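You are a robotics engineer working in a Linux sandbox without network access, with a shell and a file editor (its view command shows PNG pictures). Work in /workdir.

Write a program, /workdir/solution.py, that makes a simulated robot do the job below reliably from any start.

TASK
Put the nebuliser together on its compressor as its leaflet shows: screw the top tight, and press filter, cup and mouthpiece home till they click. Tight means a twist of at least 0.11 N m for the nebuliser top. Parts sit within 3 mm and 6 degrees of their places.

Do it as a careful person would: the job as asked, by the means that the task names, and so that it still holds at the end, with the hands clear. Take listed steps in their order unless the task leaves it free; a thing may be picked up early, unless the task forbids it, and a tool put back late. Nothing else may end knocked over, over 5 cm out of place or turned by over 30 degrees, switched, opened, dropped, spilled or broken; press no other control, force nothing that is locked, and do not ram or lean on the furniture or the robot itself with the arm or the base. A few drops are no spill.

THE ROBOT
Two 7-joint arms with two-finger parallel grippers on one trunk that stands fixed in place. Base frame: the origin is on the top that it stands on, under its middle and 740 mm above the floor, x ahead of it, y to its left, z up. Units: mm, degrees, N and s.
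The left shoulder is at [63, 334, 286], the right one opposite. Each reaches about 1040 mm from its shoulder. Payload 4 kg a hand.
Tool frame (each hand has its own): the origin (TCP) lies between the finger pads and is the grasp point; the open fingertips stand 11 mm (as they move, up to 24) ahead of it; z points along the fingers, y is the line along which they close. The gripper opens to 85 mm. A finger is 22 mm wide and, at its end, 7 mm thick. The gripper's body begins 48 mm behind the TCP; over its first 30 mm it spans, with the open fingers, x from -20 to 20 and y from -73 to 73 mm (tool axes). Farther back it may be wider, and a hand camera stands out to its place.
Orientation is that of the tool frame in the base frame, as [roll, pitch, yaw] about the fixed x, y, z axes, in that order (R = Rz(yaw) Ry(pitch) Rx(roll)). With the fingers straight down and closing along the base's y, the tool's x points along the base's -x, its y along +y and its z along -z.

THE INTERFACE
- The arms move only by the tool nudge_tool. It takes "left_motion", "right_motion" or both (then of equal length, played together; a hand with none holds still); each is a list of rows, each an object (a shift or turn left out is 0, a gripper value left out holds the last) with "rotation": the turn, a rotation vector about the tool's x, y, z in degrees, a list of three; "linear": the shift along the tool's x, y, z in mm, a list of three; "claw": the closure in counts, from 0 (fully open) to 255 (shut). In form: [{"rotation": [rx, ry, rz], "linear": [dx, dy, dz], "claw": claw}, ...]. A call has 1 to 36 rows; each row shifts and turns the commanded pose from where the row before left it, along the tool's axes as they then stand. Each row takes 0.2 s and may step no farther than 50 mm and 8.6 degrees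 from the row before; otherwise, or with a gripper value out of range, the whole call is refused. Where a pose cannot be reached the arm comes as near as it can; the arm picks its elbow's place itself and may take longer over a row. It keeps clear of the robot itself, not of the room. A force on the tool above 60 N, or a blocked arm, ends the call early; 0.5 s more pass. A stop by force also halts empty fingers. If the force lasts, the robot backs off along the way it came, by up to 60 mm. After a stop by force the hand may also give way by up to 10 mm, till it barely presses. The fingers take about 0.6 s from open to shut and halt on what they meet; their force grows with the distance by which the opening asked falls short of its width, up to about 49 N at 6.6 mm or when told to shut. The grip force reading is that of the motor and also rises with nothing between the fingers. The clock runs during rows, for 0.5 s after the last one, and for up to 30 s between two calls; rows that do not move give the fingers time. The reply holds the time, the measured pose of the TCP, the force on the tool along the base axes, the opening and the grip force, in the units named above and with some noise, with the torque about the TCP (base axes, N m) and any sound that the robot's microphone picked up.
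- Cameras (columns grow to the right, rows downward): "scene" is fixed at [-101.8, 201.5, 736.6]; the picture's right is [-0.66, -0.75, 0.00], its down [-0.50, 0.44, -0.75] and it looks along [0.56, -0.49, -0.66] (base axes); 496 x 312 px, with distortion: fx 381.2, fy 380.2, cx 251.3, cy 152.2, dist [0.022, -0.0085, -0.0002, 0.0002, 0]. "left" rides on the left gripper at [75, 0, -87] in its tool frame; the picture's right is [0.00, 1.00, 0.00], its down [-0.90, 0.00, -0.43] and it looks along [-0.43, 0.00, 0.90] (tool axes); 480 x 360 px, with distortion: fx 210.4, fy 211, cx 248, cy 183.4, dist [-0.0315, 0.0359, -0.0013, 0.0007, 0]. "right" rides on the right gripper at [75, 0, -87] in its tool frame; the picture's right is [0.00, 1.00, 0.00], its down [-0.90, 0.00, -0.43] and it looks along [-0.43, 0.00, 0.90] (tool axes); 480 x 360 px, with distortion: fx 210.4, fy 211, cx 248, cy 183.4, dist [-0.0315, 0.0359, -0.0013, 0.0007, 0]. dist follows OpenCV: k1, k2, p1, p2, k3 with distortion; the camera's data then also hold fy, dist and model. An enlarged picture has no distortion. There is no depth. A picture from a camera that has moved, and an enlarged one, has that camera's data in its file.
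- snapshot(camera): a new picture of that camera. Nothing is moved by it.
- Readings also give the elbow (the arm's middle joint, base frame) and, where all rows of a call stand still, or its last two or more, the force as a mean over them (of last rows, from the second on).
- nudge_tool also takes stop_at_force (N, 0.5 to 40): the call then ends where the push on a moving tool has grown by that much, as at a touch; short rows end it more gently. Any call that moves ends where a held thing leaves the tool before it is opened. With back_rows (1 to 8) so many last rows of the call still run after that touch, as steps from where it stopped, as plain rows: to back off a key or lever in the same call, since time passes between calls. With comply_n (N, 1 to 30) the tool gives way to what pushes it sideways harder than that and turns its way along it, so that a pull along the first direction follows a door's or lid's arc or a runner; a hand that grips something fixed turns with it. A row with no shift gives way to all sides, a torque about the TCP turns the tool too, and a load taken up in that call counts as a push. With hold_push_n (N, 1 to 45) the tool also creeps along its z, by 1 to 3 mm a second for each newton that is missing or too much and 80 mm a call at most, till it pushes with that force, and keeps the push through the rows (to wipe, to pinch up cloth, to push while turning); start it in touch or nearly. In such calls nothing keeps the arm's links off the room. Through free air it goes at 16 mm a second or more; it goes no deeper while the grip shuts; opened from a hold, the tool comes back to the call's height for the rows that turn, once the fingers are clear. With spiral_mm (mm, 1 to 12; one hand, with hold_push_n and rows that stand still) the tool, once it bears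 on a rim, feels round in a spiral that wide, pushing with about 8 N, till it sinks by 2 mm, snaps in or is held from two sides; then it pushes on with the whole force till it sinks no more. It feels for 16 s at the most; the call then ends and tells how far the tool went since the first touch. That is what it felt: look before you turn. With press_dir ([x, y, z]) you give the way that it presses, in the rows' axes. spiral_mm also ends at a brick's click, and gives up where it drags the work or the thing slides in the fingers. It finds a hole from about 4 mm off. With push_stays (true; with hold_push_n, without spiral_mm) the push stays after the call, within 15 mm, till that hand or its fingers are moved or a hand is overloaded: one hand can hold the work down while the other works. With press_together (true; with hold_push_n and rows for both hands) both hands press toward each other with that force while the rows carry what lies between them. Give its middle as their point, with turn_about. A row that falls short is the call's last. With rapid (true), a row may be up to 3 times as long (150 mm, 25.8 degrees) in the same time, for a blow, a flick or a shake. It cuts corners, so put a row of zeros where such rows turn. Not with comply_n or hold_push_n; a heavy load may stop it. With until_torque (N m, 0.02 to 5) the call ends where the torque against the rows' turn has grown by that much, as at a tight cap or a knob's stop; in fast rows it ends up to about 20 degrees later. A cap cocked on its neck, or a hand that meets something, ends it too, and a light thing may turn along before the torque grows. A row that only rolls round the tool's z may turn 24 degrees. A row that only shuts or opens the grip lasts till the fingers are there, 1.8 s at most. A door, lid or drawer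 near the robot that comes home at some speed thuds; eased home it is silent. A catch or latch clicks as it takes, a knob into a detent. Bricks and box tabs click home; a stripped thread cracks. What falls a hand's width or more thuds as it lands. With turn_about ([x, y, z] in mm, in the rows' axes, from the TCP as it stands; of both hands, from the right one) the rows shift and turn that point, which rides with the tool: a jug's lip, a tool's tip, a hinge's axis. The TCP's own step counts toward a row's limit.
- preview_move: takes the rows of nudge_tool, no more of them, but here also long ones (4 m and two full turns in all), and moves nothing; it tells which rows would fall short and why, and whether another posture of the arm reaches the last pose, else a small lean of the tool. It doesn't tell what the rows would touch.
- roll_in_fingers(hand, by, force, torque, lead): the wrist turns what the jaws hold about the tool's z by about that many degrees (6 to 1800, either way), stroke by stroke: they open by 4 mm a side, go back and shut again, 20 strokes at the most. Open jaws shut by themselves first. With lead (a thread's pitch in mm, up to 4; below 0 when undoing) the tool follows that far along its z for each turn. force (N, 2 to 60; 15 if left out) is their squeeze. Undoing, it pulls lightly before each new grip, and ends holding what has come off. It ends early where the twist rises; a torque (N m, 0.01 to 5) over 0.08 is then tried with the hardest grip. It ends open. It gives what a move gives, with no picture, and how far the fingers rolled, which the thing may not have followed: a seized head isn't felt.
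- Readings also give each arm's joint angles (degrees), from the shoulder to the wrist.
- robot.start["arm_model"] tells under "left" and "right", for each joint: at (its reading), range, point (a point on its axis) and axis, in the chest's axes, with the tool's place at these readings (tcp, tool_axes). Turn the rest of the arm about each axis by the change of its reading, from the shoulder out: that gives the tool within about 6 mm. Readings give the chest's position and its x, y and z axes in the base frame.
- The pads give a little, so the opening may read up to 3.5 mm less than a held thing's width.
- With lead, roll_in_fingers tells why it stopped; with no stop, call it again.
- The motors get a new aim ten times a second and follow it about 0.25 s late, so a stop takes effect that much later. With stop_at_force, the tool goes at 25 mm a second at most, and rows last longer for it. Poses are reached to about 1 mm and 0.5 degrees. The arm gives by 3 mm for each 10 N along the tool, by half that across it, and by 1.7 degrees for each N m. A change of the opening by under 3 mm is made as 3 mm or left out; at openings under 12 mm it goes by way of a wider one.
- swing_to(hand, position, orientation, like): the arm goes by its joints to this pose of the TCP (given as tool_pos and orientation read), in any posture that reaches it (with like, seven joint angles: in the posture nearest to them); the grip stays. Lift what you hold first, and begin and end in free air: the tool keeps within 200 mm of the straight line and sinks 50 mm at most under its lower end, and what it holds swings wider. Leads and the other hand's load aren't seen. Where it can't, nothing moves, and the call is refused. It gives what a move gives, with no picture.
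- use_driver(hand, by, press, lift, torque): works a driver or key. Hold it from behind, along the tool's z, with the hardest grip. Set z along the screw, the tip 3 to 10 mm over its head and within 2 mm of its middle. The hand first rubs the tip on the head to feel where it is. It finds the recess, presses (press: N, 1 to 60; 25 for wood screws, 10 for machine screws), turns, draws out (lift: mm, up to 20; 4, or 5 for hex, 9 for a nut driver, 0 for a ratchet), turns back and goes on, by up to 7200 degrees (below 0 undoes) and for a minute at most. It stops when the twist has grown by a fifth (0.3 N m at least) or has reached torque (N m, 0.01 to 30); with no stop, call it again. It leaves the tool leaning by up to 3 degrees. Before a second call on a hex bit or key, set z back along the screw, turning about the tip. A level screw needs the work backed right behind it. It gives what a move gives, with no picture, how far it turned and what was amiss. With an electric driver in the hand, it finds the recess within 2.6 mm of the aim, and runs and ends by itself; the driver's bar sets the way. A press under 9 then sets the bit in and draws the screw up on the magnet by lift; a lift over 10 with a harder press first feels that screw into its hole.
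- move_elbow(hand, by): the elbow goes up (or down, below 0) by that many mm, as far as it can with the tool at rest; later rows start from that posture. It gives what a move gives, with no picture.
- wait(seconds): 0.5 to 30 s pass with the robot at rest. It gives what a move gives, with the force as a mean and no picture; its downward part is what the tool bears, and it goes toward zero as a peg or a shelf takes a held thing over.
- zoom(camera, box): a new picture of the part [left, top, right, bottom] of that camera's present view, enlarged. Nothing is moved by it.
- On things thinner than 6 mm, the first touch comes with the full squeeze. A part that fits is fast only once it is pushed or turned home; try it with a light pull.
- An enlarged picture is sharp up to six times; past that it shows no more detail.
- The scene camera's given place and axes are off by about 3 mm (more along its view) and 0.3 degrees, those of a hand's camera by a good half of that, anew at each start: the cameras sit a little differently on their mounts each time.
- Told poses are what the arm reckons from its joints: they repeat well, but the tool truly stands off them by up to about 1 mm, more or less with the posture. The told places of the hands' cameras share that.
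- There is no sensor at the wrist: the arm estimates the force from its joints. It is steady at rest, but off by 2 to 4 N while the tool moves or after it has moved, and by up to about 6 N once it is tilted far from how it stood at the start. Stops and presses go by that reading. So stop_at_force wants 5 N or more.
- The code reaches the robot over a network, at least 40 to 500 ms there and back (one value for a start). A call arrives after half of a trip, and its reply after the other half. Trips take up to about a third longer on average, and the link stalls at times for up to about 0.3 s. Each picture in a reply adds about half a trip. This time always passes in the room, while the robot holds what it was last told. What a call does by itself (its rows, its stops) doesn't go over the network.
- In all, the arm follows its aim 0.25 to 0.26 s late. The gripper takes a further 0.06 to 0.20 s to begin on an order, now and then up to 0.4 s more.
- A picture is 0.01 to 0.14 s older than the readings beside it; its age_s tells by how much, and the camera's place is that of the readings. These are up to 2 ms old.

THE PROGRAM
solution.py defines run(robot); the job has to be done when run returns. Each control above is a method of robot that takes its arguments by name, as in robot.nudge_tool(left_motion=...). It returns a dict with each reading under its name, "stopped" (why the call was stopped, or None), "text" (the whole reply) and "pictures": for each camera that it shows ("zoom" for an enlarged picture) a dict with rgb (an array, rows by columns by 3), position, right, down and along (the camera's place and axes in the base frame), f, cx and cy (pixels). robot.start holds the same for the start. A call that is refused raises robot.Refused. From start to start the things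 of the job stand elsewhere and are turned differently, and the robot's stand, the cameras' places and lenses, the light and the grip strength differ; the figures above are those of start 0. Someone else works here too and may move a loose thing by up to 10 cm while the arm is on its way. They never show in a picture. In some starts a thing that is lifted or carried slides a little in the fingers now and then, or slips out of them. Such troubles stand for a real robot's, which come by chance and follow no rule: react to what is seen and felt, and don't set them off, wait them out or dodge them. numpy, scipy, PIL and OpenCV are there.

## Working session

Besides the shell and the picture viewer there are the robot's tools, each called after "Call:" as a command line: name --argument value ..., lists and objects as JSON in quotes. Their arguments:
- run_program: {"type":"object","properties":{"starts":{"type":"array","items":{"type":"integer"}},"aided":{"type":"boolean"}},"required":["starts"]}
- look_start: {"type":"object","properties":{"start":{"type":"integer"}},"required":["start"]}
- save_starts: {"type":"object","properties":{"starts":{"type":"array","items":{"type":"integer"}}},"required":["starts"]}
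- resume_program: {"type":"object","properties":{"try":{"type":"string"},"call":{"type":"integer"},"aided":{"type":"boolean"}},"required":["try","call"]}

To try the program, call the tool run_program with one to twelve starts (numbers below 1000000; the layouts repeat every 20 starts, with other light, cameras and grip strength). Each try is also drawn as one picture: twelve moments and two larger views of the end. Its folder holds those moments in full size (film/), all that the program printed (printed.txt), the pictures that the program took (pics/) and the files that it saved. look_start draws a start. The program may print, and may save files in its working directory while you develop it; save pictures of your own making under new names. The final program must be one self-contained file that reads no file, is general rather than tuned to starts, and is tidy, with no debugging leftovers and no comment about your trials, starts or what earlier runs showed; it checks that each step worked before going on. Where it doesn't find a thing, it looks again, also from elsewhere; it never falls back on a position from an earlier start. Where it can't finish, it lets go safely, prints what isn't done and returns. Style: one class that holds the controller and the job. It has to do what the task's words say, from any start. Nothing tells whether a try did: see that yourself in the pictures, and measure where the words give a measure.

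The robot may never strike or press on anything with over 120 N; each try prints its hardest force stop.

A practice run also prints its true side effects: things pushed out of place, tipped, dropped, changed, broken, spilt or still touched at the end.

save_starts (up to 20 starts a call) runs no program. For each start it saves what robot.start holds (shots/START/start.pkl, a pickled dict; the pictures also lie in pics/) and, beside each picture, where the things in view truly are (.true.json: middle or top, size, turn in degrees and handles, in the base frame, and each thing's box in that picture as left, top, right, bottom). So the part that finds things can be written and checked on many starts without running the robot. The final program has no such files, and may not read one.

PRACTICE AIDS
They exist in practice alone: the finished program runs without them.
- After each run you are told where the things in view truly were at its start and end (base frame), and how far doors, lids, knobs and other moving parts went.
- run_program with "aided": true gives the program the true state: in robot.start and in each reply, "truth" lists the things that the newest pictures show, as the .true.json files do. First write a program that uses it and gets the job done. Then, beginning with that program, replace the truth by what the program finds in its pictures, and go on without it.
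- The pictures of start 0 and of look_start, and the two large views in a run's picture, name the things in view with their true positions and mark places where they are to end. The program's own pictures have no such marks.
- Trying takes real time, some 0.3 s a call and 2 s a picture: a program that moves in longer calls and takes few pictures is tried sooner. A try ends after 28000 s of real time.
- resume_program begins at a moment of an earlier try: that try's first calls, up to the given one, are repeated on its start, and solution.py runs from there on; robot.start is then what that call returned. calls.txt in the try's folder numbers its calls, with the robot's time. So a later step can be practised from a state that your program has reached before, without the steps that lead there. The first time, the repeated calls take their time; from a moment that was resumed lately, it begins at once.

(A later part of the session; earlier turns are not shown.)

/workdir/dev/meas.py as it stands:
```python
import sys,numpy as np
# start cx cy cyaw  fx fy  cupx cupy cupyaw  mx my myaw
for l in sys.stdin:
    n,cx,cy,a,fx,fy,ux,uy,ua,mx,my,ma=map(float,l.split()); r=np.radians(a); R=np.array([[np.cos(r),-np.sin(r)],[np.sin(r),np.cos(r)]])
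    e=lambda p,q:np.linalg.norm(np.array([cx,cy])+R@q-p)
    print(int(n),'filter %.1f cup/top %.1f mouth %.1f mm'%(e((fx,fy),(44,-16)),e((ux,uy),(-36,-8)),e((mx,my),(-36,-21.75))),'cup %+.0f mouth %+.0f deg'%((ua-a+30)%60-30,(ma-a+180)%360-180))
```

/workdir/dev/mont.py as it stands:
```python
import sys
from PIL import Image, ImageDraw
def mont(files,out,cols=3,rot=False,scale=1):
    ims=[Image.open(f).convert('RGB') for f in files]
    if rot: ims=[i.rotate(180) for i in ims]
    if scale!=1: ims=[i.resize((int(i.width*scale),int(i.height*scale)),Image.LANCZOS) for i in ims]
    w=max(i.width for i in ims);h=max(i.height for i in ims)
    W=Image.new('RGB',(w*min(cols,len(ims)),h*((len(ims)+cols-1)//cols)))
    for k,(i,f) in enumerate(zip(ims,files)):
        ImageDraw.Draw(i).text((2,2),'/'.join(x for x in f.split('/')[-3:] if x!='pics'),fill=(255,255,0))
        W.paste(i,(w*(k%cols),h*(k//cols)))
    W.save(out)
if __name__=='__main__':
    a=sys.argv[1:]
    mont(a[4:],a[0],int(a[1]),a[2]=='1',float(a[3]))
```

View /tmp/m.png

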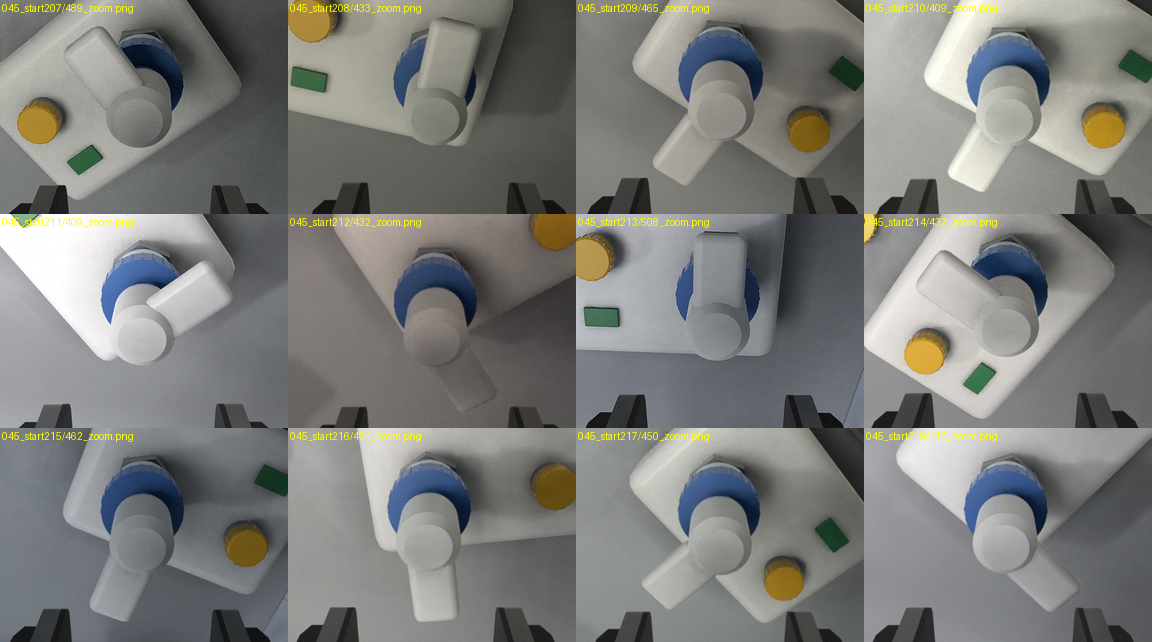

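View /workdir/runs/045_start212/film.png

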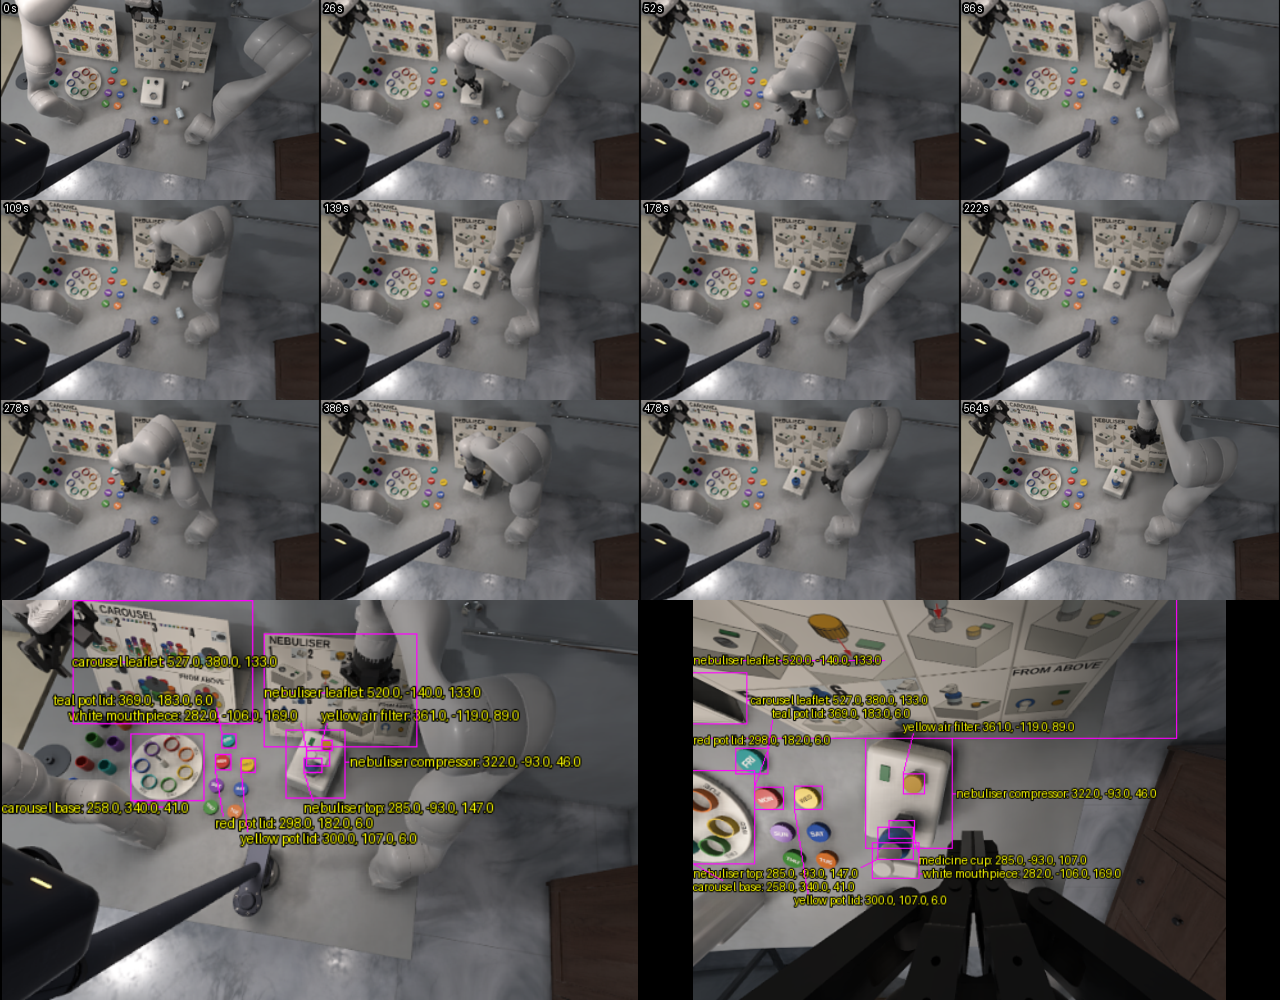

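Call:
run_program --starts '[218,220,221,222,223,224,225,226,241,243,244,245]'

```text
start 218: the program ran to its end; ended at 485 s after 389 calls; force stops 0; side effects: none; picture: runs/046_start218/film.png
truly, at the start (base frame, mm): nebuliser compressor middle [367.0, -307.0, 46.0], turned -52.0 degrees; green baffle middle [258.0, -36.0, 28.0], turned 42.0 degrees; yellow air filter middle [213.0, -249.0, 11.0], turned 133.0 degrees; medicine cup middle [179.0, -8.0, 19.0], turned -37.0 degrees; nebuliser top middle [112.0, -127.0, 23.0], turned 134.0 degrees; white mouthpiece middle [359.0, -107.0, 13.0], turned 41.0 degrees; nebuliser leaflet middle [577.0, -220.0, 133.0], turned -90.0 degrees; yellow pot lid middle [350.0, 57.0, 6.0], turned -65.0 degrees; teal pot lid middle [419.0, 133.0, 6.0], turned -54.0 degrees; red pot lid middle [348.0, 132.0, 6.0], turned -76.0 degrees; blue pot lid middle [273.0, 58.0, 6.0], turned -87.0 degrees; purple pot lid middle [272.0, 131.0, 6.0], turned -98.0 degrees
truly, at the end (base frame, mm): nebuliser compressor middle [366.0, -308.0, 46.0], turned -56.0 degrees; green baffle middle [339.0, -283.0, 126.0], turned -14.0 degrees; yellow air filter middle [377.0, -354.0, 89.0], turned 47.0 degrees; medicine cup middle [339.0, -283.0, 107.0], turned 123.0 degrees; nebuliser top middle [339.0, -283.0, 147.0], turned -117.0 degrees; white mouthpiece middle [327.0, -290.0, 169.0], turned -56.0 degrees; nebuliser leaflet middle [577.0, -220.0, 133.0], turned -90.0 degrees; carousel leaflet middle [577.0, 330.0, 133.0], turned -90.0 degrees; carousel base middle [308.0, 290.0, 41.0], turned -90.0 degrees; yellow pot lid middle [350.0, 57.0, 6.0], turned -65.0 degrees; blue pot lid middle [273.0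, 58.0, 6.0], turned -87.0 degrees
The nebuliser is put together.

start 220: the program ran to its end; ended at 538 s after 430 calls; force stops 0; side effects: none; picture: runs/046_start220/film.png
truly, at the start (base frame, mm): nebuliser compressor middle [290.0, -84.0, 46.0], turned 175.0 degrees; green baffle middle [149.0, -197.0, 28.0], turned -155.0 degrees; yellow air filter middle [387.0, -247.0, 11.0], turned 34.0 degrees; medicine cup middle [245.0, -399.0, 19.0], turned 28.0 degrees; nebuliser top middle [296.0, -324.0, 23.0], turned -173.0 degrees; white mouthpiece middle [311.0, -236.0, 13.0], turned 115.0 degrees; nebuliser leaflet middle [560.0, -161.0, 133.0], turned -95.0 degrees; yellow pot lid middle [350.0, 57.0, 6.0], turned -65.0 degrees; teal pot lid middle [419.0, 133.0, 6.0], turned -54.0 degrees; red pot lid middle [348.0, 132.0, 6.0], turned -76.0 degrees; blue pot lid middle [273.0, 58.0, 6.0], turned -87.0 degrees; purple pot lid middle [272.0, 131.0, 6.0], turned -98.0 degrees; orange pot lid middle [204.0, 59.0, 6.0], turned -109.0 degrees
truly, at the end (base frame, mm): nebuliser compressor middle [290.0, -83.0, 46.0], turned 172.0 degrees; yellow air filter middle [249.0, -61.0, 89.0], turned 62.0 degrees; medicine cup middle [327.0, -80.0, 107.0], turned -68.0 degrees; nebuliser top middle [327.0, -80.0, 147.0], turned 14.0 degrees; white mouthpiece middle [329.0, -66.0, 169.0], turned 172.0 degrees; nebuliser leaflet middle [560.0, -161.0, 133.0], turned -95.0 degrees; carousel leaflet middle [577.0, 330.0, 133.0], turned -90.0 degrees; carousel base middle [308.0, 290.0, 41.0], turned -90.0 degrees; yellow pot lid middle [350.0, 57.0, 6.0], turned -65.0 degrees; blue pot lid middle [273.0, 58.0, 6.0], turned -87.0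 degrees
The nebuliser is put together.

start 221: the program ran to its end; ended at 490 s after 381 calls; force stops 0; side effects: none; picture: runs/046_start221/film.png
truly, at the start (base frame, mm): nebuliser compressor middle [356.0, -196.0, 46.0], turned 30.0 degrees; green baffle middle [203.0, -327.0, 28.0], turned 86.0 degrees; yellow air filter middle [424.0, -373.0, 11.0], turned -34.0 degrees; medicine cup middle [149.0, -76.0, 19.0], turned -90.0 degrees; nebuliser top middle [183.0, -186.0, 23.0], turned 21.0 degrees; white mouthpiece middle [223.0, -110.0, 13.0], turned 88.0 degrees; yellow pot lid middle [400.0, 7.0, 6.0], turned -65.0 degrees; teal pot lid middle [469.0, 83.0, 6.0], turned -54.0 degrees; red pot lid middle [398.0, 82.0, 6.0], turned -76.0 degrees; blue pot lid middle [323.0, 8.0, 6.0], turned -87.0 degrees; purple pot lid middle [322.0, 81.0, 6.0], turned -98.0 degrees; nebuliser leaflet middle [612.0, -285.0, 133.0], turned -91.0 degrees; orange pot lid middle [254.0, 9.0, 6.0], turned -109.0 degrees; green pot lid middle [256.0, 80.0, 6.0], turned -120.0 degrees; carousel leaflet middle [627.0, 280.0, 133.0], turned -90.0 degrees; carousel base middle [358.0, 240.0, 41.0], turned -90.0 degrees
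truly, at the end (base frame, mm): nebuliser compressor middle [356.0, -196.0, 46.0], turned 29.0 degrees; yellow air filter middle [403.0, -189.0, 89.0], turned -19.0 degrees; medicine cup middle [329.0, -221.0, 107.0], turned -31.0 degrees; nebuliser top middle [329.0, -221.0, 147.0], turned 110.0 degrees; white mouthpiece middle [335.0, -233.0, 169.0], turned 28.0 degrees; nebuliser leaflet middle [612.0, -285.0, 133.0], turned -91.0 degrees; yellow pot lid middle [400.0, 7.0, 6.0], turned -65.0 degrees; blue pot lid middle [323.0, 8.0, 6.0], turned -87.0 degrees; orange pot lid middle [254.0, 9.0, 6.0], turned -109.0 degrees; carousel base middle [358.0, 240.0, 41.0], turned -90.0 degrees; red pot lid middle [398.0, 82.0, 6.0], turned -76.0 degrees; teal pot lid middle [469.0, 83.0, 6.0], turned -54.0 degrees; purple pot lid middle [322.0, 81.0, 6.0], turned -98.0 degrees; carousel leaflet middle [627.0, 280.0, 133.0], turned -90.0 degrees; green pot lid middle [256.0, 80.0, 6.0], turned -120.0 degrees; grey locking disc middle [318.0, 580.0, 9.0], turned -90.0 degrees
The nebuliser is put together.

start 222: the program ran to its end; ended at 658 s after 443 calls; force stops 0; side effects: none; picture: runs/046_start222/film.png
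truly, at the start (base frame, mm): nebuliser compressor middle [360.0, -162.0, 46.0], turned 139.0 degrees; green baffle middle [293.0, -12.0, 28.0], turned -161.0 degrees; yellow air filter middle [254.0, -370.0, 11.0], turned 117.0 degrees; medicine cup middle [195.0, -113.0, 19.0], turned -146.0 degrees; nebuliser top middle [210.0, -250.0, 23.0], turned 50.0 degrees; white mouthpiece middle [353.0, -379.0, 13.0], turned 137.0 degrees; nebuliser leaflet middle [577.0, -210.0, 133.0], turned -90.0 degrees; yellow pot lid middle [350.0, 57.0, 6.0], turned -65.0 degrees; teal pot lid middle [419.0, 133.0, 6.0], turned -54.0 degrees; red pot lid middle [348.0, 132.0, 6.0], turned -76.0 degrees; blue pot lid middle [273.0, 58.0, 6.0], turned -87.0 degrees; purple pot lid middle [272.0, 131.0, 6.0], turned -98.0 degrees
truly, at the end (base frame, mm): nebuliser compressor middle [360.0, -161.0, 46.0], turned 137.0 degrees; green baffle middle [391.0, -179.0, 126.0], turned 156.0 degrees; yellow air filter middle [339.0, -119.0, 89.0], turned 164.0 degrees; medicine cup middle [392.0, -180.0, 107.0], turned 17.0 degrees; nebuliser top middle [392.0, -180.0, 147.0], turned -95.0 degrees; white mouthpiece middle [401.0, -169.0, 169.0], turned 137.0 degrees; nebuliser leaflet middle [577.0, -210.0, 133.0], turned -90.0 degrees; carousel leaflet middle [577.0, 330.0, 133.0], turned -90.0 degrees; carousel base middle [308.0, 290.0, 41.0], turned -90.0 degrees; yellow pot lid middle [350.0, 57.0, 6.0], turned -65.0 degrees; blue pot lid middle [273.0, 58.0, 6.0], turned -87.0 degrees; orange pot lid middle [204.0, 59.0, 6.0], turned -109.0 degrees
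The nebuliser is put together.

start 223: the program ran to its end; ended at 555 s after 390 calls; force stops 0; side effects: none; picture: runs/046_start223/film.png
truly, at the start (base frame, mm): nebuliser compressor middle [361.0, -233.0, 46.0], turned 122.0 degrees; green baffle middle [225.0, -65.0, 28.0], turned -120.0 degrees; yellow air filter middle [288.0, -394.0, 11.0], turned 111.0 degrees; medicine cup middle [298.0, -83.0, 19.0], turned -51.0 degrees; nebuliser top middle [149.0, -84.0, 23.0], turned -113.0 degrees; white mouthpiece middle [206.0, -319.0, 13.0], turned -20.0 degrees; nebuliser leaflet middle [584.0, -163.0, 133.0], turned -93.0 degrees; yellow pot lid middle [400.0, 57.0, 6.0], turned -65.0 degrees; teal pot lid middle [469.0, 133.0, 6.0], turned -54.0 degrees; red pot lid middle [398.0, 132.0, 6.0], turned -76.0 degrees; blue pot lid middle [323.0, 58.0, 6.0], turned -87.0 degrees; purple pot lid middle [322.0, 131.0, 6.0], turned -98.0 degrees; orange pot lid middle [254.0, 59.0, 6.0], turned -109.0 degrees; carousel leaflet middle [627.0, 330.0, 133.0], turned -90.0 degrees; green pot lid middle [256.0, 130.0, 6.0], turned -120.0 degrees
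truly, at the end (base frame, mm): nebuliser compressor middle [361.0, -232.0, 46.0], turned 120.0 degrees; yellow air filter middle [353.0, -186.0, 89.0], turned 141.0 degrees; medicine cup middle [385.0, -260.0, 107.0], turned 59.0 degrees; nebuliser top middle [385.0, -260.0, 147.0], turned 51.0 degrees; white mouthpiece middle [397.0, -253.0, 169.0], turned 119.0 degrees; nebuliser leaflet middle [584.0, -163.0, 133.0], turned -93.0 degrees; carousel base middle [358.0, 290.0, 41.0], turned -90.0 degrees; yellow pot lid middle [400.0, 57.0, 6.0], turned -65.0 degrees; blue pot lid middle [323.0, 58.0, 6.0], turned -87.0 degrees; orange pot lid middle [254.0, 59.0, 6.0], turned -109.0 degrees; carousel leaflet middle [627.0, 330.0, 133.0], turned -90.0 degrees
The nebuliser is put together.

start 224: the program ran to its end; ended at 528 s after 370 calls; force stops 0; side effects: none; picture: runs/046_start224/film.png
truly, at the start (base frame, mm): nebuliser compressor middle [407.0, -98.0, 46.0], turned 154.0 degrees; green baffle middle [268.0, -40.0, 28.0], turned -52.0 degrees; yellow air filter middle [249.0, -110.0, 11.0], turned 12.0 degrees; medicine cup middle [309.0, -267.0, 19.0], turned -87.0 degrees; nebuliser top middle [444.0, -234.0, 23.0], turned 125.0 degrees; white mouthpiece middle [191.0, -69.0, 13.0], turned 106.0 degrees; nebuliser leaflet middle [629.0, -146.0, 133.0], turned -91.0 degrees; yellow pot lid middle [400.0, 107.0, 6.0], turned -65.0 degrees; teal pot lid middle [469.0, 183.0, 6.0], turned -54.0 degrees; blue pot lid middle [323.0, 108.0, 6.0], turned -87.0 degrees; red pot lid middle [398.0, 182.0, 6.0], turned -76.0 degrees; purple pot lid middle [322.0, 181.0, 6.0], turned -98.0 degrees; orange pot lid middle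 [254.0, 109.0, 6.0], turned -109.0 degrees
truly, at the end (base frame, mm): nebuliser compressor middle [406.0, -96.0, 46.0], turned 151.0 degrees; green baffle middle [441.0, -107.0, 126.0], turned -68.0 degrees; yellow air filter middle [376.0, -61.0, 89.0], turned 27.0 degrees; medicine cup middle [442.0, -107.0, 107.0], turned -89.0 degrees; nebuliser top middle [442.0, -107.0, 147.0], turned -84.0 degrees; white mouthpiece middle [448.0, -95.0, 170.0], turned 152.0 degrees; nebuliser leaflet middle [629.0, -146.0, 133.0], turned -91.0 degrees; carousel base middle [358.0, 340.0, 41.0], turned -90.0 degrees; carousel leaflet middle [627.0, 380.0, 133.0], turned -90.0 degrees; yellow pot lid middle [400.0, 107.0, 6.0], turned -65.0 degrees; purple pot lid middle [322.0, 181.0, 6.0], turned -98.0 degrees; red pot lid middle [398.0, 182.0, 6.0], turned -76.0 degrees; green pot lid middle [256.0, 180.0, 6.0], turned -120.0 degrees; blue pot lid middle [323.0, 108.0, 6.0], turned -87.0 degrees
The nebuliser is put together.

start 225: the program ran to its end; ended at 769 s after 447 calls; force stops 0; side effects: none; picture: runs/046_start225/film.png
truly, at the start (base frame, mm): nebuliser compressor middle [323.0, -256.0, 46.0], turned -89.0 degrees; green baffle middle [179.0, -305.0, 28.0], turned 127.0 degrees; yellow air filter middle [188.0, -135.0, 11.0], turned -19.0 degrees; medicine cup middle [199.0, -32.0, 19.0], turned -124.0 degrees; nebuliser top middle [310.0, -92.0, 23.0], turned 74.0 degrees; white mouthpiece middle [203.0, -384.0, 13.0], turned -118.0 degrees; nebuliser leaflet middle [549.0, -226.0, 133.0], turned -90.0 degrees; teal pot lid middle [419.0, 133.0, 6.0], turned -54.0 degrees; yellow pot lid middle [350.0, 57.0,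 6.0], turned -65.0 degrees; red pot lid middle [348.0, 132.0, 6.0], turned -76.0 degrees; blue pot lid middle [273.0, 58.0, 6.0], turned -87.0 degrees; carousel leaflet middle [577.0, 330.0, 133.0], turned -90.0 degrees
truly, at the end (base frame, mm): nebuliser compressor middle [323.0, -256.0, 46.0], turned -89.0 degrees; yellow air filter middle [308.0, -300.0, 89.0], turned -94.0 degrees; medicine cup middle [314.0, -220.0, 107.0], turned 152.0 degrees; nebuliser top middle [314.0, -220.0, 147.0], turned -142.0 degrees; white mouthpiece middle [301.0, -220.0, 170.0], turned -89.0 degrees; nebuliser leaflet middle [549.0, -226.0, 133.0], turned -90.0 degrees; carousel leaflet middle [577.0, 330.0, 133.0], turned -90.0 degrees; carousel base middle [308.0, 290.0, 41.0], turned -90.0 degrees; yellow pot lid middle [350.0, 57.0, 6.0], turned -65.0 degrees; blue pot lid middle [273.0, 58.0, 6.0], turned -87.0 degrees; orange pot lid middle [204.0, 59.0, 6.0], turned -109.0 degrees
Setback: the mouthpiece has slipped out of the hand.
Setback: the mouthpiece has slipped out of the hand.
The nebuliser is put together.

start 226: the program ran to its end; ended at 659 s after 511 calls; force stops 0; side effects: none; picture: runs/046_start226/film.png
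truly, at the start (base frame, mm): nebuliser compressor middle [305.0, -91.0, 46.0], turned -9.0 degrees; green baffle middle [203.0, -252.0, 28.0], turned -132.0 degrees; yellow air filter middle [382.0, -258.0, 11.0], turned 121.0 degrees; medicine cup middle [244.0, -393.0, 19.0], turned 40.0 degrees; nebuliser top middle [167.0, -387.0, 23.0], turned 112.0 degrees; white mouthpiece middle [298.0, -215.0, 13.0], turned 100.0 degrees; nebuliser leaflet middle [537.0, -141.0, 133.0], turned -90.0 degrees; yellow pot lid middle [350.0, 57.0, 6.0], turned -65.0 degrees; teal pot lid middle [419.0, 133.0, 6.0], turned -54.0 degrees; red pot lid middle [348.0, 132.0, 6.0], turned -76.0 degrees; blue pot lid middle [273.0, 58.0, 6.0], turned -87.0 degrees; purple pot lid middle [272.0, 131.0, 6.0], turned -98.0 degrees; carousel leaflet middle [577.0, 330.0, 133.0], turned -90.0 degrees
truly, at the end (base frame, mm): nebuliser compressor middle [305.0, -94.0, 46.0], turned -15.0 degrees; yellow air filter middle [344.0, -121.0, 89.0], turned 150.0 degrees; medicine cup middle [269.0, -92.0, 107.0], turned -16.0 degrees; nebuliser top middle [269.0, -92.0, 147.0], turned 20.0 degrees; white mouthpiece middle [265.0, -105.0, 169.0], turned -15.0 degrees; nebuliser leaflet middle [537.0, -141.0, 133.0], turned -90.0 degrees; carousel leaflet middle [577.0, 330.0, 133.0], turned -90.0 degrees; carousel base middle [308.0, 290.0, 41.0], turned -90.0 degrees; yellow pot lid middle [350.0, 57.0, 6.0], turned -65.0 degrees; blue pot lid middle [273.0, 58.0, 6.0], turned -87.0 degrees
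Setback: the filter is no longer where it was.
Setback: the top has slipped out of the hand.
The nebuliser is put together.

start 241: the program ran to its end; ended at 483 s after 383 calls; force stops 0; side effects: none; picture: runs/046_start241/film.png
truly, at the start (base frame, mm): nebuliser compressor middle [356.0, -196.0, 46.0], turned 30.0 degrees; green baffle middle [203.0, -327.0, 28.0], turned 86.0 degrees; yellow air filter middle [424.0, -373.0, 11.0], turned -34.0 degrees; medicine cup middle [149.0, -76.0, 19.0], turned -90.0 degrees; nebuliser top middle [183.0, -186.0, 23.0], turned 21.0 degrees; white mouthpiece middle [223.0, -110.0, 13.0], turned 88.0 degrees; nebuliser leaflet middle [612.0, -285.0, 133.0], turned -91.0 degrees; yellow pot lid middle [400.0, 7.0, 6.0], turned -65.0 degrees; teal pot lid middle [469.0, 83.0, 6.0], turned -54.0 degrees; red pot lid middle [398.0, 82.0, 6.0], turned -76.0 degrees; blue pot lid middle [323.0, 8.0, 6.0], turned -87.0 degrees; purple pot lid middle [322.0, 81.0, 6.0], turned -98.0 degrees; carousel leaflet middle [627.0, 280.0, 133.0], turned -90.0 degrees; orange pot lid middle [254.0, 9.0, 6.0], turned -109.0 degrees; green pot lid middle [256.0, 80.0, 6.0], turned -120.0 degrees; carousel base middle [358.0, 240.0, 41.0], turned -90.0 degrees
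truly, at the end (base frame, mm): nebuliser compressor middle [357.0, -197.0, 46.0], turned 28.0 degrees; yellow air filter middle [403.0, -190.0, 89.0], turned -5.0 degrees; medicine cup middle [329.0, -221.0, 107.0], turned -32.0 degrees; nebuliser top middle [329.0, -221.0, 147.0], turned 110.0 degrees; white mouthpiece middle [336.0, -233.0, 169.0], turned 28.0 degrees; nebuliser leaflet middle [612.0, -285.0, 133.0], turned -91.0 degrees; yellow pot lid middle [400.0, 7.0, 6.0], turned -65.0 degrees; blue pot lid middle [323.0, 8.0, 6.0], turned -87.0 degrees; orange pot lid middle [254.0, 9.0, 6.0], turned -109.0 degrees; carousel base middle [358.0, 240.0, 41.0], turned -90.0 degrees; red pot lid middle [398.0, 82.0, 6.0], turned -76.0 degrees; teal pot lid middle [469.0, 83.0, 6.0], turned -54.0 degrees; purple pot lid middle [322.0, 81.0, 6.0], turned -98.0 degrees; carousel leaflet middle [627.0, 280.0, 133.0], turned -90.0 degrees; green pot lid middle [256.0, 80.0, 6.0], turned -120.0 degrees; grey locking disc middle [318.0, 580.0, 9.0], turned -90.0 degrees
The nebuliser is put together.

start 243: the program ran to its end; ended at 580 s after 436 calls; force stops 0; side effects: none; picture: runs/046_start243/film.png
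truly, at the start (base frame, mm): nebuliser compressor middle [361.0, -233.0, 46.0], turned 122.0 degrees; green baffle middle [225.0, -65.0, 28.0], turned -120.0 degrees; yellow air filter middle [288.0, -394.0, 11.0], turned 111.0 degrees; medicine cup middle [298.0, -83.0, 19.0], turned -51.0 degrees; nebuliser top middle [149.0, -84.0, 23.0], turned -113.0 degrees; white mouthpiece middle [206.0, -319.0, 13.0], turned -20.0 degrees; nebuliser leaflet middle [584.0, -163.0, 133.0], turned -93.0 degrees; yellow pot lid middle [400.0, 57.0, 6.0], turned -65.0 degrees; blue pot lid middle [323.0, 58.0, 6.0], turned -87.0 degrees; teal pot lid middle [469.0, 133.0, 6.0], turned -54.0 degrees; red pot lid middle [398.0, 132.0, 6.0], turned -76.0 degrees; orange pot lid middle [254.0, 59.0, 6.0], turned -109.0 degrees; purple pot lid middle [322.0, 131.0, 6.0], turned -98.0 degrees
truly, at the end (base frame, mm): nebuliser compressor middle [360.0, -233.0, 46.0], turned 121.0 degrees; yellow air filter middle [351.0, -187.0, 89.0], turned 141.0 degrees; medicine cup middle [386.0, -259.0, 107.0], turned -179.0 degrees; nebuliser top middle [386.0, -259.0, 147.0], turned 37.0 degrees; white mouthpiece middle [398.0, -252.0, 170.0], turned 121.0 degrees; nebuliser leaflet middle [584.0, -163.0, 133.0], turned -93.0 degrees; carousel base middle [358.0, 290.0, 41.0], turned -90.0 degrees; yellow pot lid middle [400.0, 57.0, 6.0], turned -65.0 degrees; blue pot lid middle [323.0, 58.0, 6.0], turned -87.0 degrees; orange pot lid middle [254.0, 59.0, 6.0], turned -109.0 degrees; carousel leaflet middle [627.0, 330.0, 133.0], turned -90.0 degrees
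Setback: the cup is no longer where it was.
The nebuliser is put together.

start 244: the program ran to its end; ended at 660 s after 400 calls; force stops 0; side effects: none; picture: runs/046_start244/film.png
truly, at the start (base frame, mm): nebuliser compressor middle [407.0, -98.0, 46.0], turned 154.0 degrees; green baffle middle [268.0, -40.0, 28.0], turned -52.0 degrees; yellow air filter middle [249.0, -110.0, 11.0], turned 12.0 degrees; medicine cup middle [309.0, -267.0, 19.0], turned -87.0 degrees; nebuliser top middle [444.0, -234.0, 23.0], turned 125.0 degrees; white mouthpiece middle [191.0, -69.0, 13.0], turned 106.0 degrees; nebuliser leaflet middle [629.0, -146.0, 133.0], turned -91.0 degrees; teal pot lid middle [469.0, 183.0, 6.0], turned -54.0 degrees; yellow pot lid middle [400.0, 107.0, 6.0], turned -65.0 degrees; red pot lid middle [398.0, 182.0, 6.0], turned -76.0 degrees; blue pot lid middle [323.0, 108.0, 6.0], turned -87.0 degrees; purple pot lid middle [322.0, 181.0, 6.0], turned -98.0 degrees; carousel leaflet middle [627.0, 380.0, 133.0], turned -90.0 degrees; orange pot lid middle [254.0, 109.0, 6.0], turned -109.0 degrees; green pot lid middle [256.0, 180.0, 6.0], turned -120.0 degrees
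truly, at the end (base frame, mm): nebuliser compressor middle [407.0, -98.0, 46.0], turned 154.0 degrees; yellow air filter middle [374.0, -64.0, 89.0], turned 16.0 degrees; medicine cup middle [443.0, -107.0, 107.0], turned -26.0 degrees; nebuliser top middle [443.0, -107.0, 147.0], turned -78.0 degrees; white mouthpiece middle [449.0, -95.0, 170.0], turned 154.0 degrees; nebuliser leaflet middle [629.0, -146.0, 133.0], turned -91.0 degrees; carousel base middle [358.0, 340.0, 41.0], turned -90.0 degrees; carousel leaflet middle [627.0, 380.0, 133.0], turned -90.0 degrees; yellow pot lid middle [400.0, 107.0, 6.0], turned -65.0 degrees; purple pot lid middle [322.0, 181.0, 6.0], turned -98.0 degrees; red pot lid middle [398.0, 182.0, 6.0], turned -76.0 degrees; blue pot lid middle [323.0, 108.0, 6.0], turned -87.0 degrees; green pot lid middle [256.0, 180.0, 6.0], turned -120.0 degrees
Setback: the cup has slipped out of the hand.
Setback: the mouthpiece is no longer where it was.
The nebuliser is put together.

start 245: the program ran to its end; ended at 544 s after 408 calls; force stops 0; side effects: none; picture: runs/046_start245/film.png
truly, at the start (base frame, mm): nebuliser compressor middle [323.0, -256.0, 46.0], turned -89.0 degrees; green baffle middle [179.0, -305.0, 28.0], turned 127.0 degrees; yellow air filter middle [188.0, -135.0, 11.0], turned -19.0 degrees; medicine cup middle [199.0, -32.0, 19.0], turned -124.0 degrees; nebuliser top middle [310.0, -92.0, 23.0], turned 74.0 degrees; white mouthpiece middle [203.0, -384.0, 13.0], turned -118.0 degrees; nebuliser leaflet middle [549.0, -226.0, 133.0], turned -90.0 degrees; yellow pot lid middle [350.0, 57.0, 6.0], turned -65.0 degrees; teal pot lid middle [419.0, 133.0, 6.0], turned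 -54.0 degrees; red pot lid middle [348.0, 132.0, 6.0], turned -76.0 degrees; blue pot lid middle [273.0, 58.0, 6.0], turned -87.0 degrees
truly, at the end (base frame, mm): nebuliser compressor middle [321.0, -256.0, 46.0], turned -92.0 degrees; yellow air filter middle [304.0, -300.0, 89.0], turned -97.0 degrees; medicine cup middle [314.0, -220.0, 107.0], turned 148.0 degrees; nebuliser top middle [314.0, -220.0, 147.0], turned -138.0 degrees; white mouthpiece middle [301.0, -220.0, 169.0], turned -92.0 degrees; nebuliser leaflet middle [549.0, -226.0, 133.0], turned -90.0 degrees; carousel leaflet middle [577.0, 330.0, 133.0], turned -90.0 degrees; carousel base middle [308.0, 290.0, 41.0], turned -90.0 degrees; yellow pot lid middle [350.0, 57.0, 6.0], turned -65.0 degrees; blue pot lid middle [273.0, 58.0, 6.0], turned -87.0 degrees
The nebuliser is put together.
```

```bash
cd /workdir && python3 dev/meas.py <<'E'
218 366 -308 -56 377 -354 339 -283 123 327 -290 -56
220 290 -83 172 249 -61 327 -80 -68 329 -66 172
221 356 -196 29 403 -189 329 -221 -31 335 -233 28
222 360 -161 137 339 -119 392 -180 17 401 -169 137
223 361 -232 120 353 -186 385 -260 59 397 -253 119
224 406 -96 151 376 -61 442 -107 -89 448 -95 152
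225 323 -256 -89 308 -300 314 -220 152 301 -220 -89
226 305 -94 -15 344 -121 269 -92 -16 265 -105 -15
241 357 -197 28 403 -190 329 -221 -32 336 -233 28
243 360 -233 121 351 -187 386 -259 -179 398 -252 121
244 407 -98 154 374 -64 443 -107 -26 449 -95 154
245 321 -256 -92 304 -300 314 -220 148 301 -220 -92
E
python3 dev/mont.py /tmp/m.png 4 0 0.6 runs/046_start*/film/11_*.png; cmp solution.py runs/046_start245/solution.py && cmp solution.py runs/045_start207/solution.py && echo same; cat runs/04[56]_start*/printed.txt | sort | uniq -c; echo slips in $(grep -l slipped runs/04[56]_start*/printed.txt | wc -l) tries; echo moved in $(grep -l "no longer\|as it was seen" runs/04[56]_start*/printed.txt | wc -l); grep -n "#" solution.py; grep -n "^import\|^from\|^class\|print(" solution.py; tail -22 solution.py
```

```text
218 filter 0.7 cup/top 0.4 mouth 0.9 mm cup -1 mouth +0 deg
220 filter 0.3 cup/top 0.3 mouth 0.6 mm cup +0 mouth +0 deg
221 filter 0.8 cup/top 0.8 mouth 0.5 mm cup +0 mouth -1 deg
222 filter 0.4 cup/top 0.4 mouth 0.7 mm cup +0 mouth +0 deg
223 filter 0.2 cup/top 1.2 mouth 1.1 mm cup -1 mouth -1 deg
224 filter 0.8 cup/top 0.8 mouth 0.6 mm cup +0 mouth +1 deg
225 filter 0.4 cup/top 0.4 mouth 0.5 mm cup +1 mouth +0 deg
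226 filter 0.7 cup/top 0.9 mouth 0.8 mm cup -1 mouth +0 deg
241 filter 0.6 cup/top 0.0 mouth 0.6 mm cup +0 mouth +0 deg
243 filter 0.1 cup/top 1.0 mouth 1.0 mm cup +0 mouth +0 deg
244 filter 0.6 cup/top 0.4 mouth 0.8 mm cup +0 mouth +0 deg
245 filter 0.8 cup/top 0.4 mouth 0.9 mm cup +0 mouth +0 deg
same
      1 Setback: the compressor is no longer where it was.
      1 Setback: the cup doesn't lie as it was seen.
      2 Setback: the cup has slipped out of the hand.
      3 Setback: the cup is no longer where it was.
      1 Setback: the filter is no longer where it was.
      1 Setback: the mouthpiece doesn't lie as it was seen.
      2 Setback: the mouthpiece has slipped out of the hand.
      1 Setback: the mouthpiece is no longer where it was.
      4 Setback: the top has slipped out of the hand.
     24 The nebuliser is put together.
slips in 6 tries
moved in 8
99:# Each thing as a union of convex pieces.
116:# The ways in which a part can lie on the table: (tilt of its axis, spin about it), and how many of them are usual.
126:# The parts in the leaflet's order.
127:#   seat    pose on the compressor
128:#   entry   height over the seat at which the part first meets what takes it
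129:#   play    height over the seat below which it has gone in
130:#   sunk    how many of its pieces are then out of sight
131:#   period  turn after which it fits again, 0 if it is round
132:#   rock    tilt from which it safely falls back onto its foot
133:#   press   opening of the fingers that press it home
134:#   grips   (point on the part, width, how far the fingertips pass the point, headings if not any will do)
160:# What the hands keep out of: the trunk, the walls and the workplace on the left.
177:# A step that didn't work, or a picture that nothing can be fitted to.
441:    # ------------------------------------------------------------------ the arm
578:    # ------------------------------------------------------------------ seeing
800:    # ------------------------------------------------------------------ planning
943:    # ------------------------------------------------------------------ handling
1056:    # ------------------------------------------------------------------ assembling
1192:    # ------------------------------------------------------------------ the job
8:import contextlib
9:import itertools
11:import cv2
12:import numpy as np
13:from scipy.spatial.transform import Rotation
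414:class NebuliserJob:
1237:            print(f"Setback: {setback}.")
1260:        print(f"Not done: {', '.join(undone)}." if undone else "The nebuliser is put together.")
        self.swing(LOOKOUTS[0])
        self.fixtures += self.find_leaflet(self.picture())

    def run(self):
        self.attempt(self.get_ready)
        for name in PARTS:
            self.tries, self.clicked, self.screwed = 0, False, 0.0
            while name not in self.done and self.tries < MOST_TRIES:
                self.attempt(self.advance, name)
                self.tries += 1
            if name not in self.done:
                break
        for step in (self.lay_down, self.lay_down, self.lower_and_leave):
            if self.held:
                self.attempt(step)
        self.attempt(self.travel, LOOKOUTS[0])
        undone = [name for name in PARTS if name not in self.done]
        print(f"Not done: {', '.join(undone)}." if undone else "The nebuliser is put together.")


def run(robot):
    NebuliserJob(robot).run()
```

View /tmp/m.png

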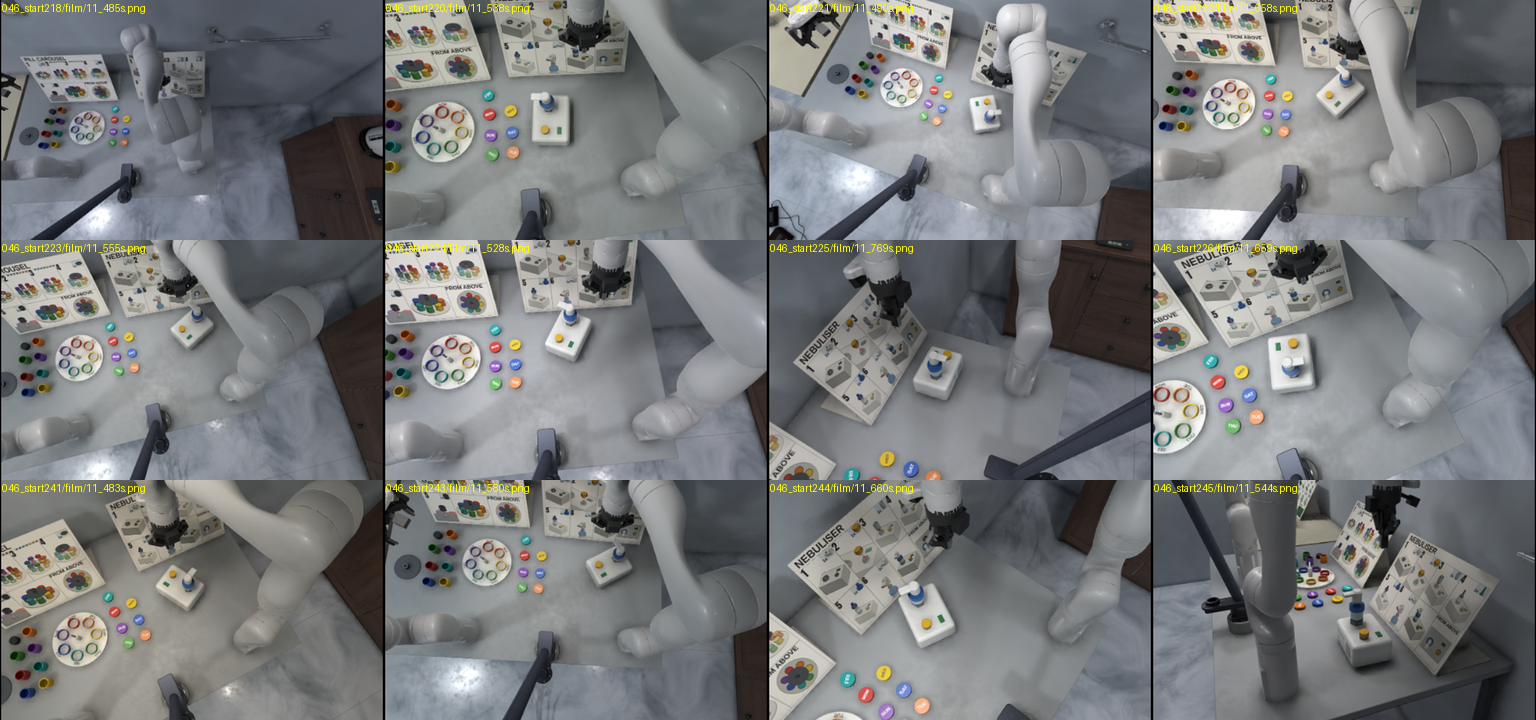

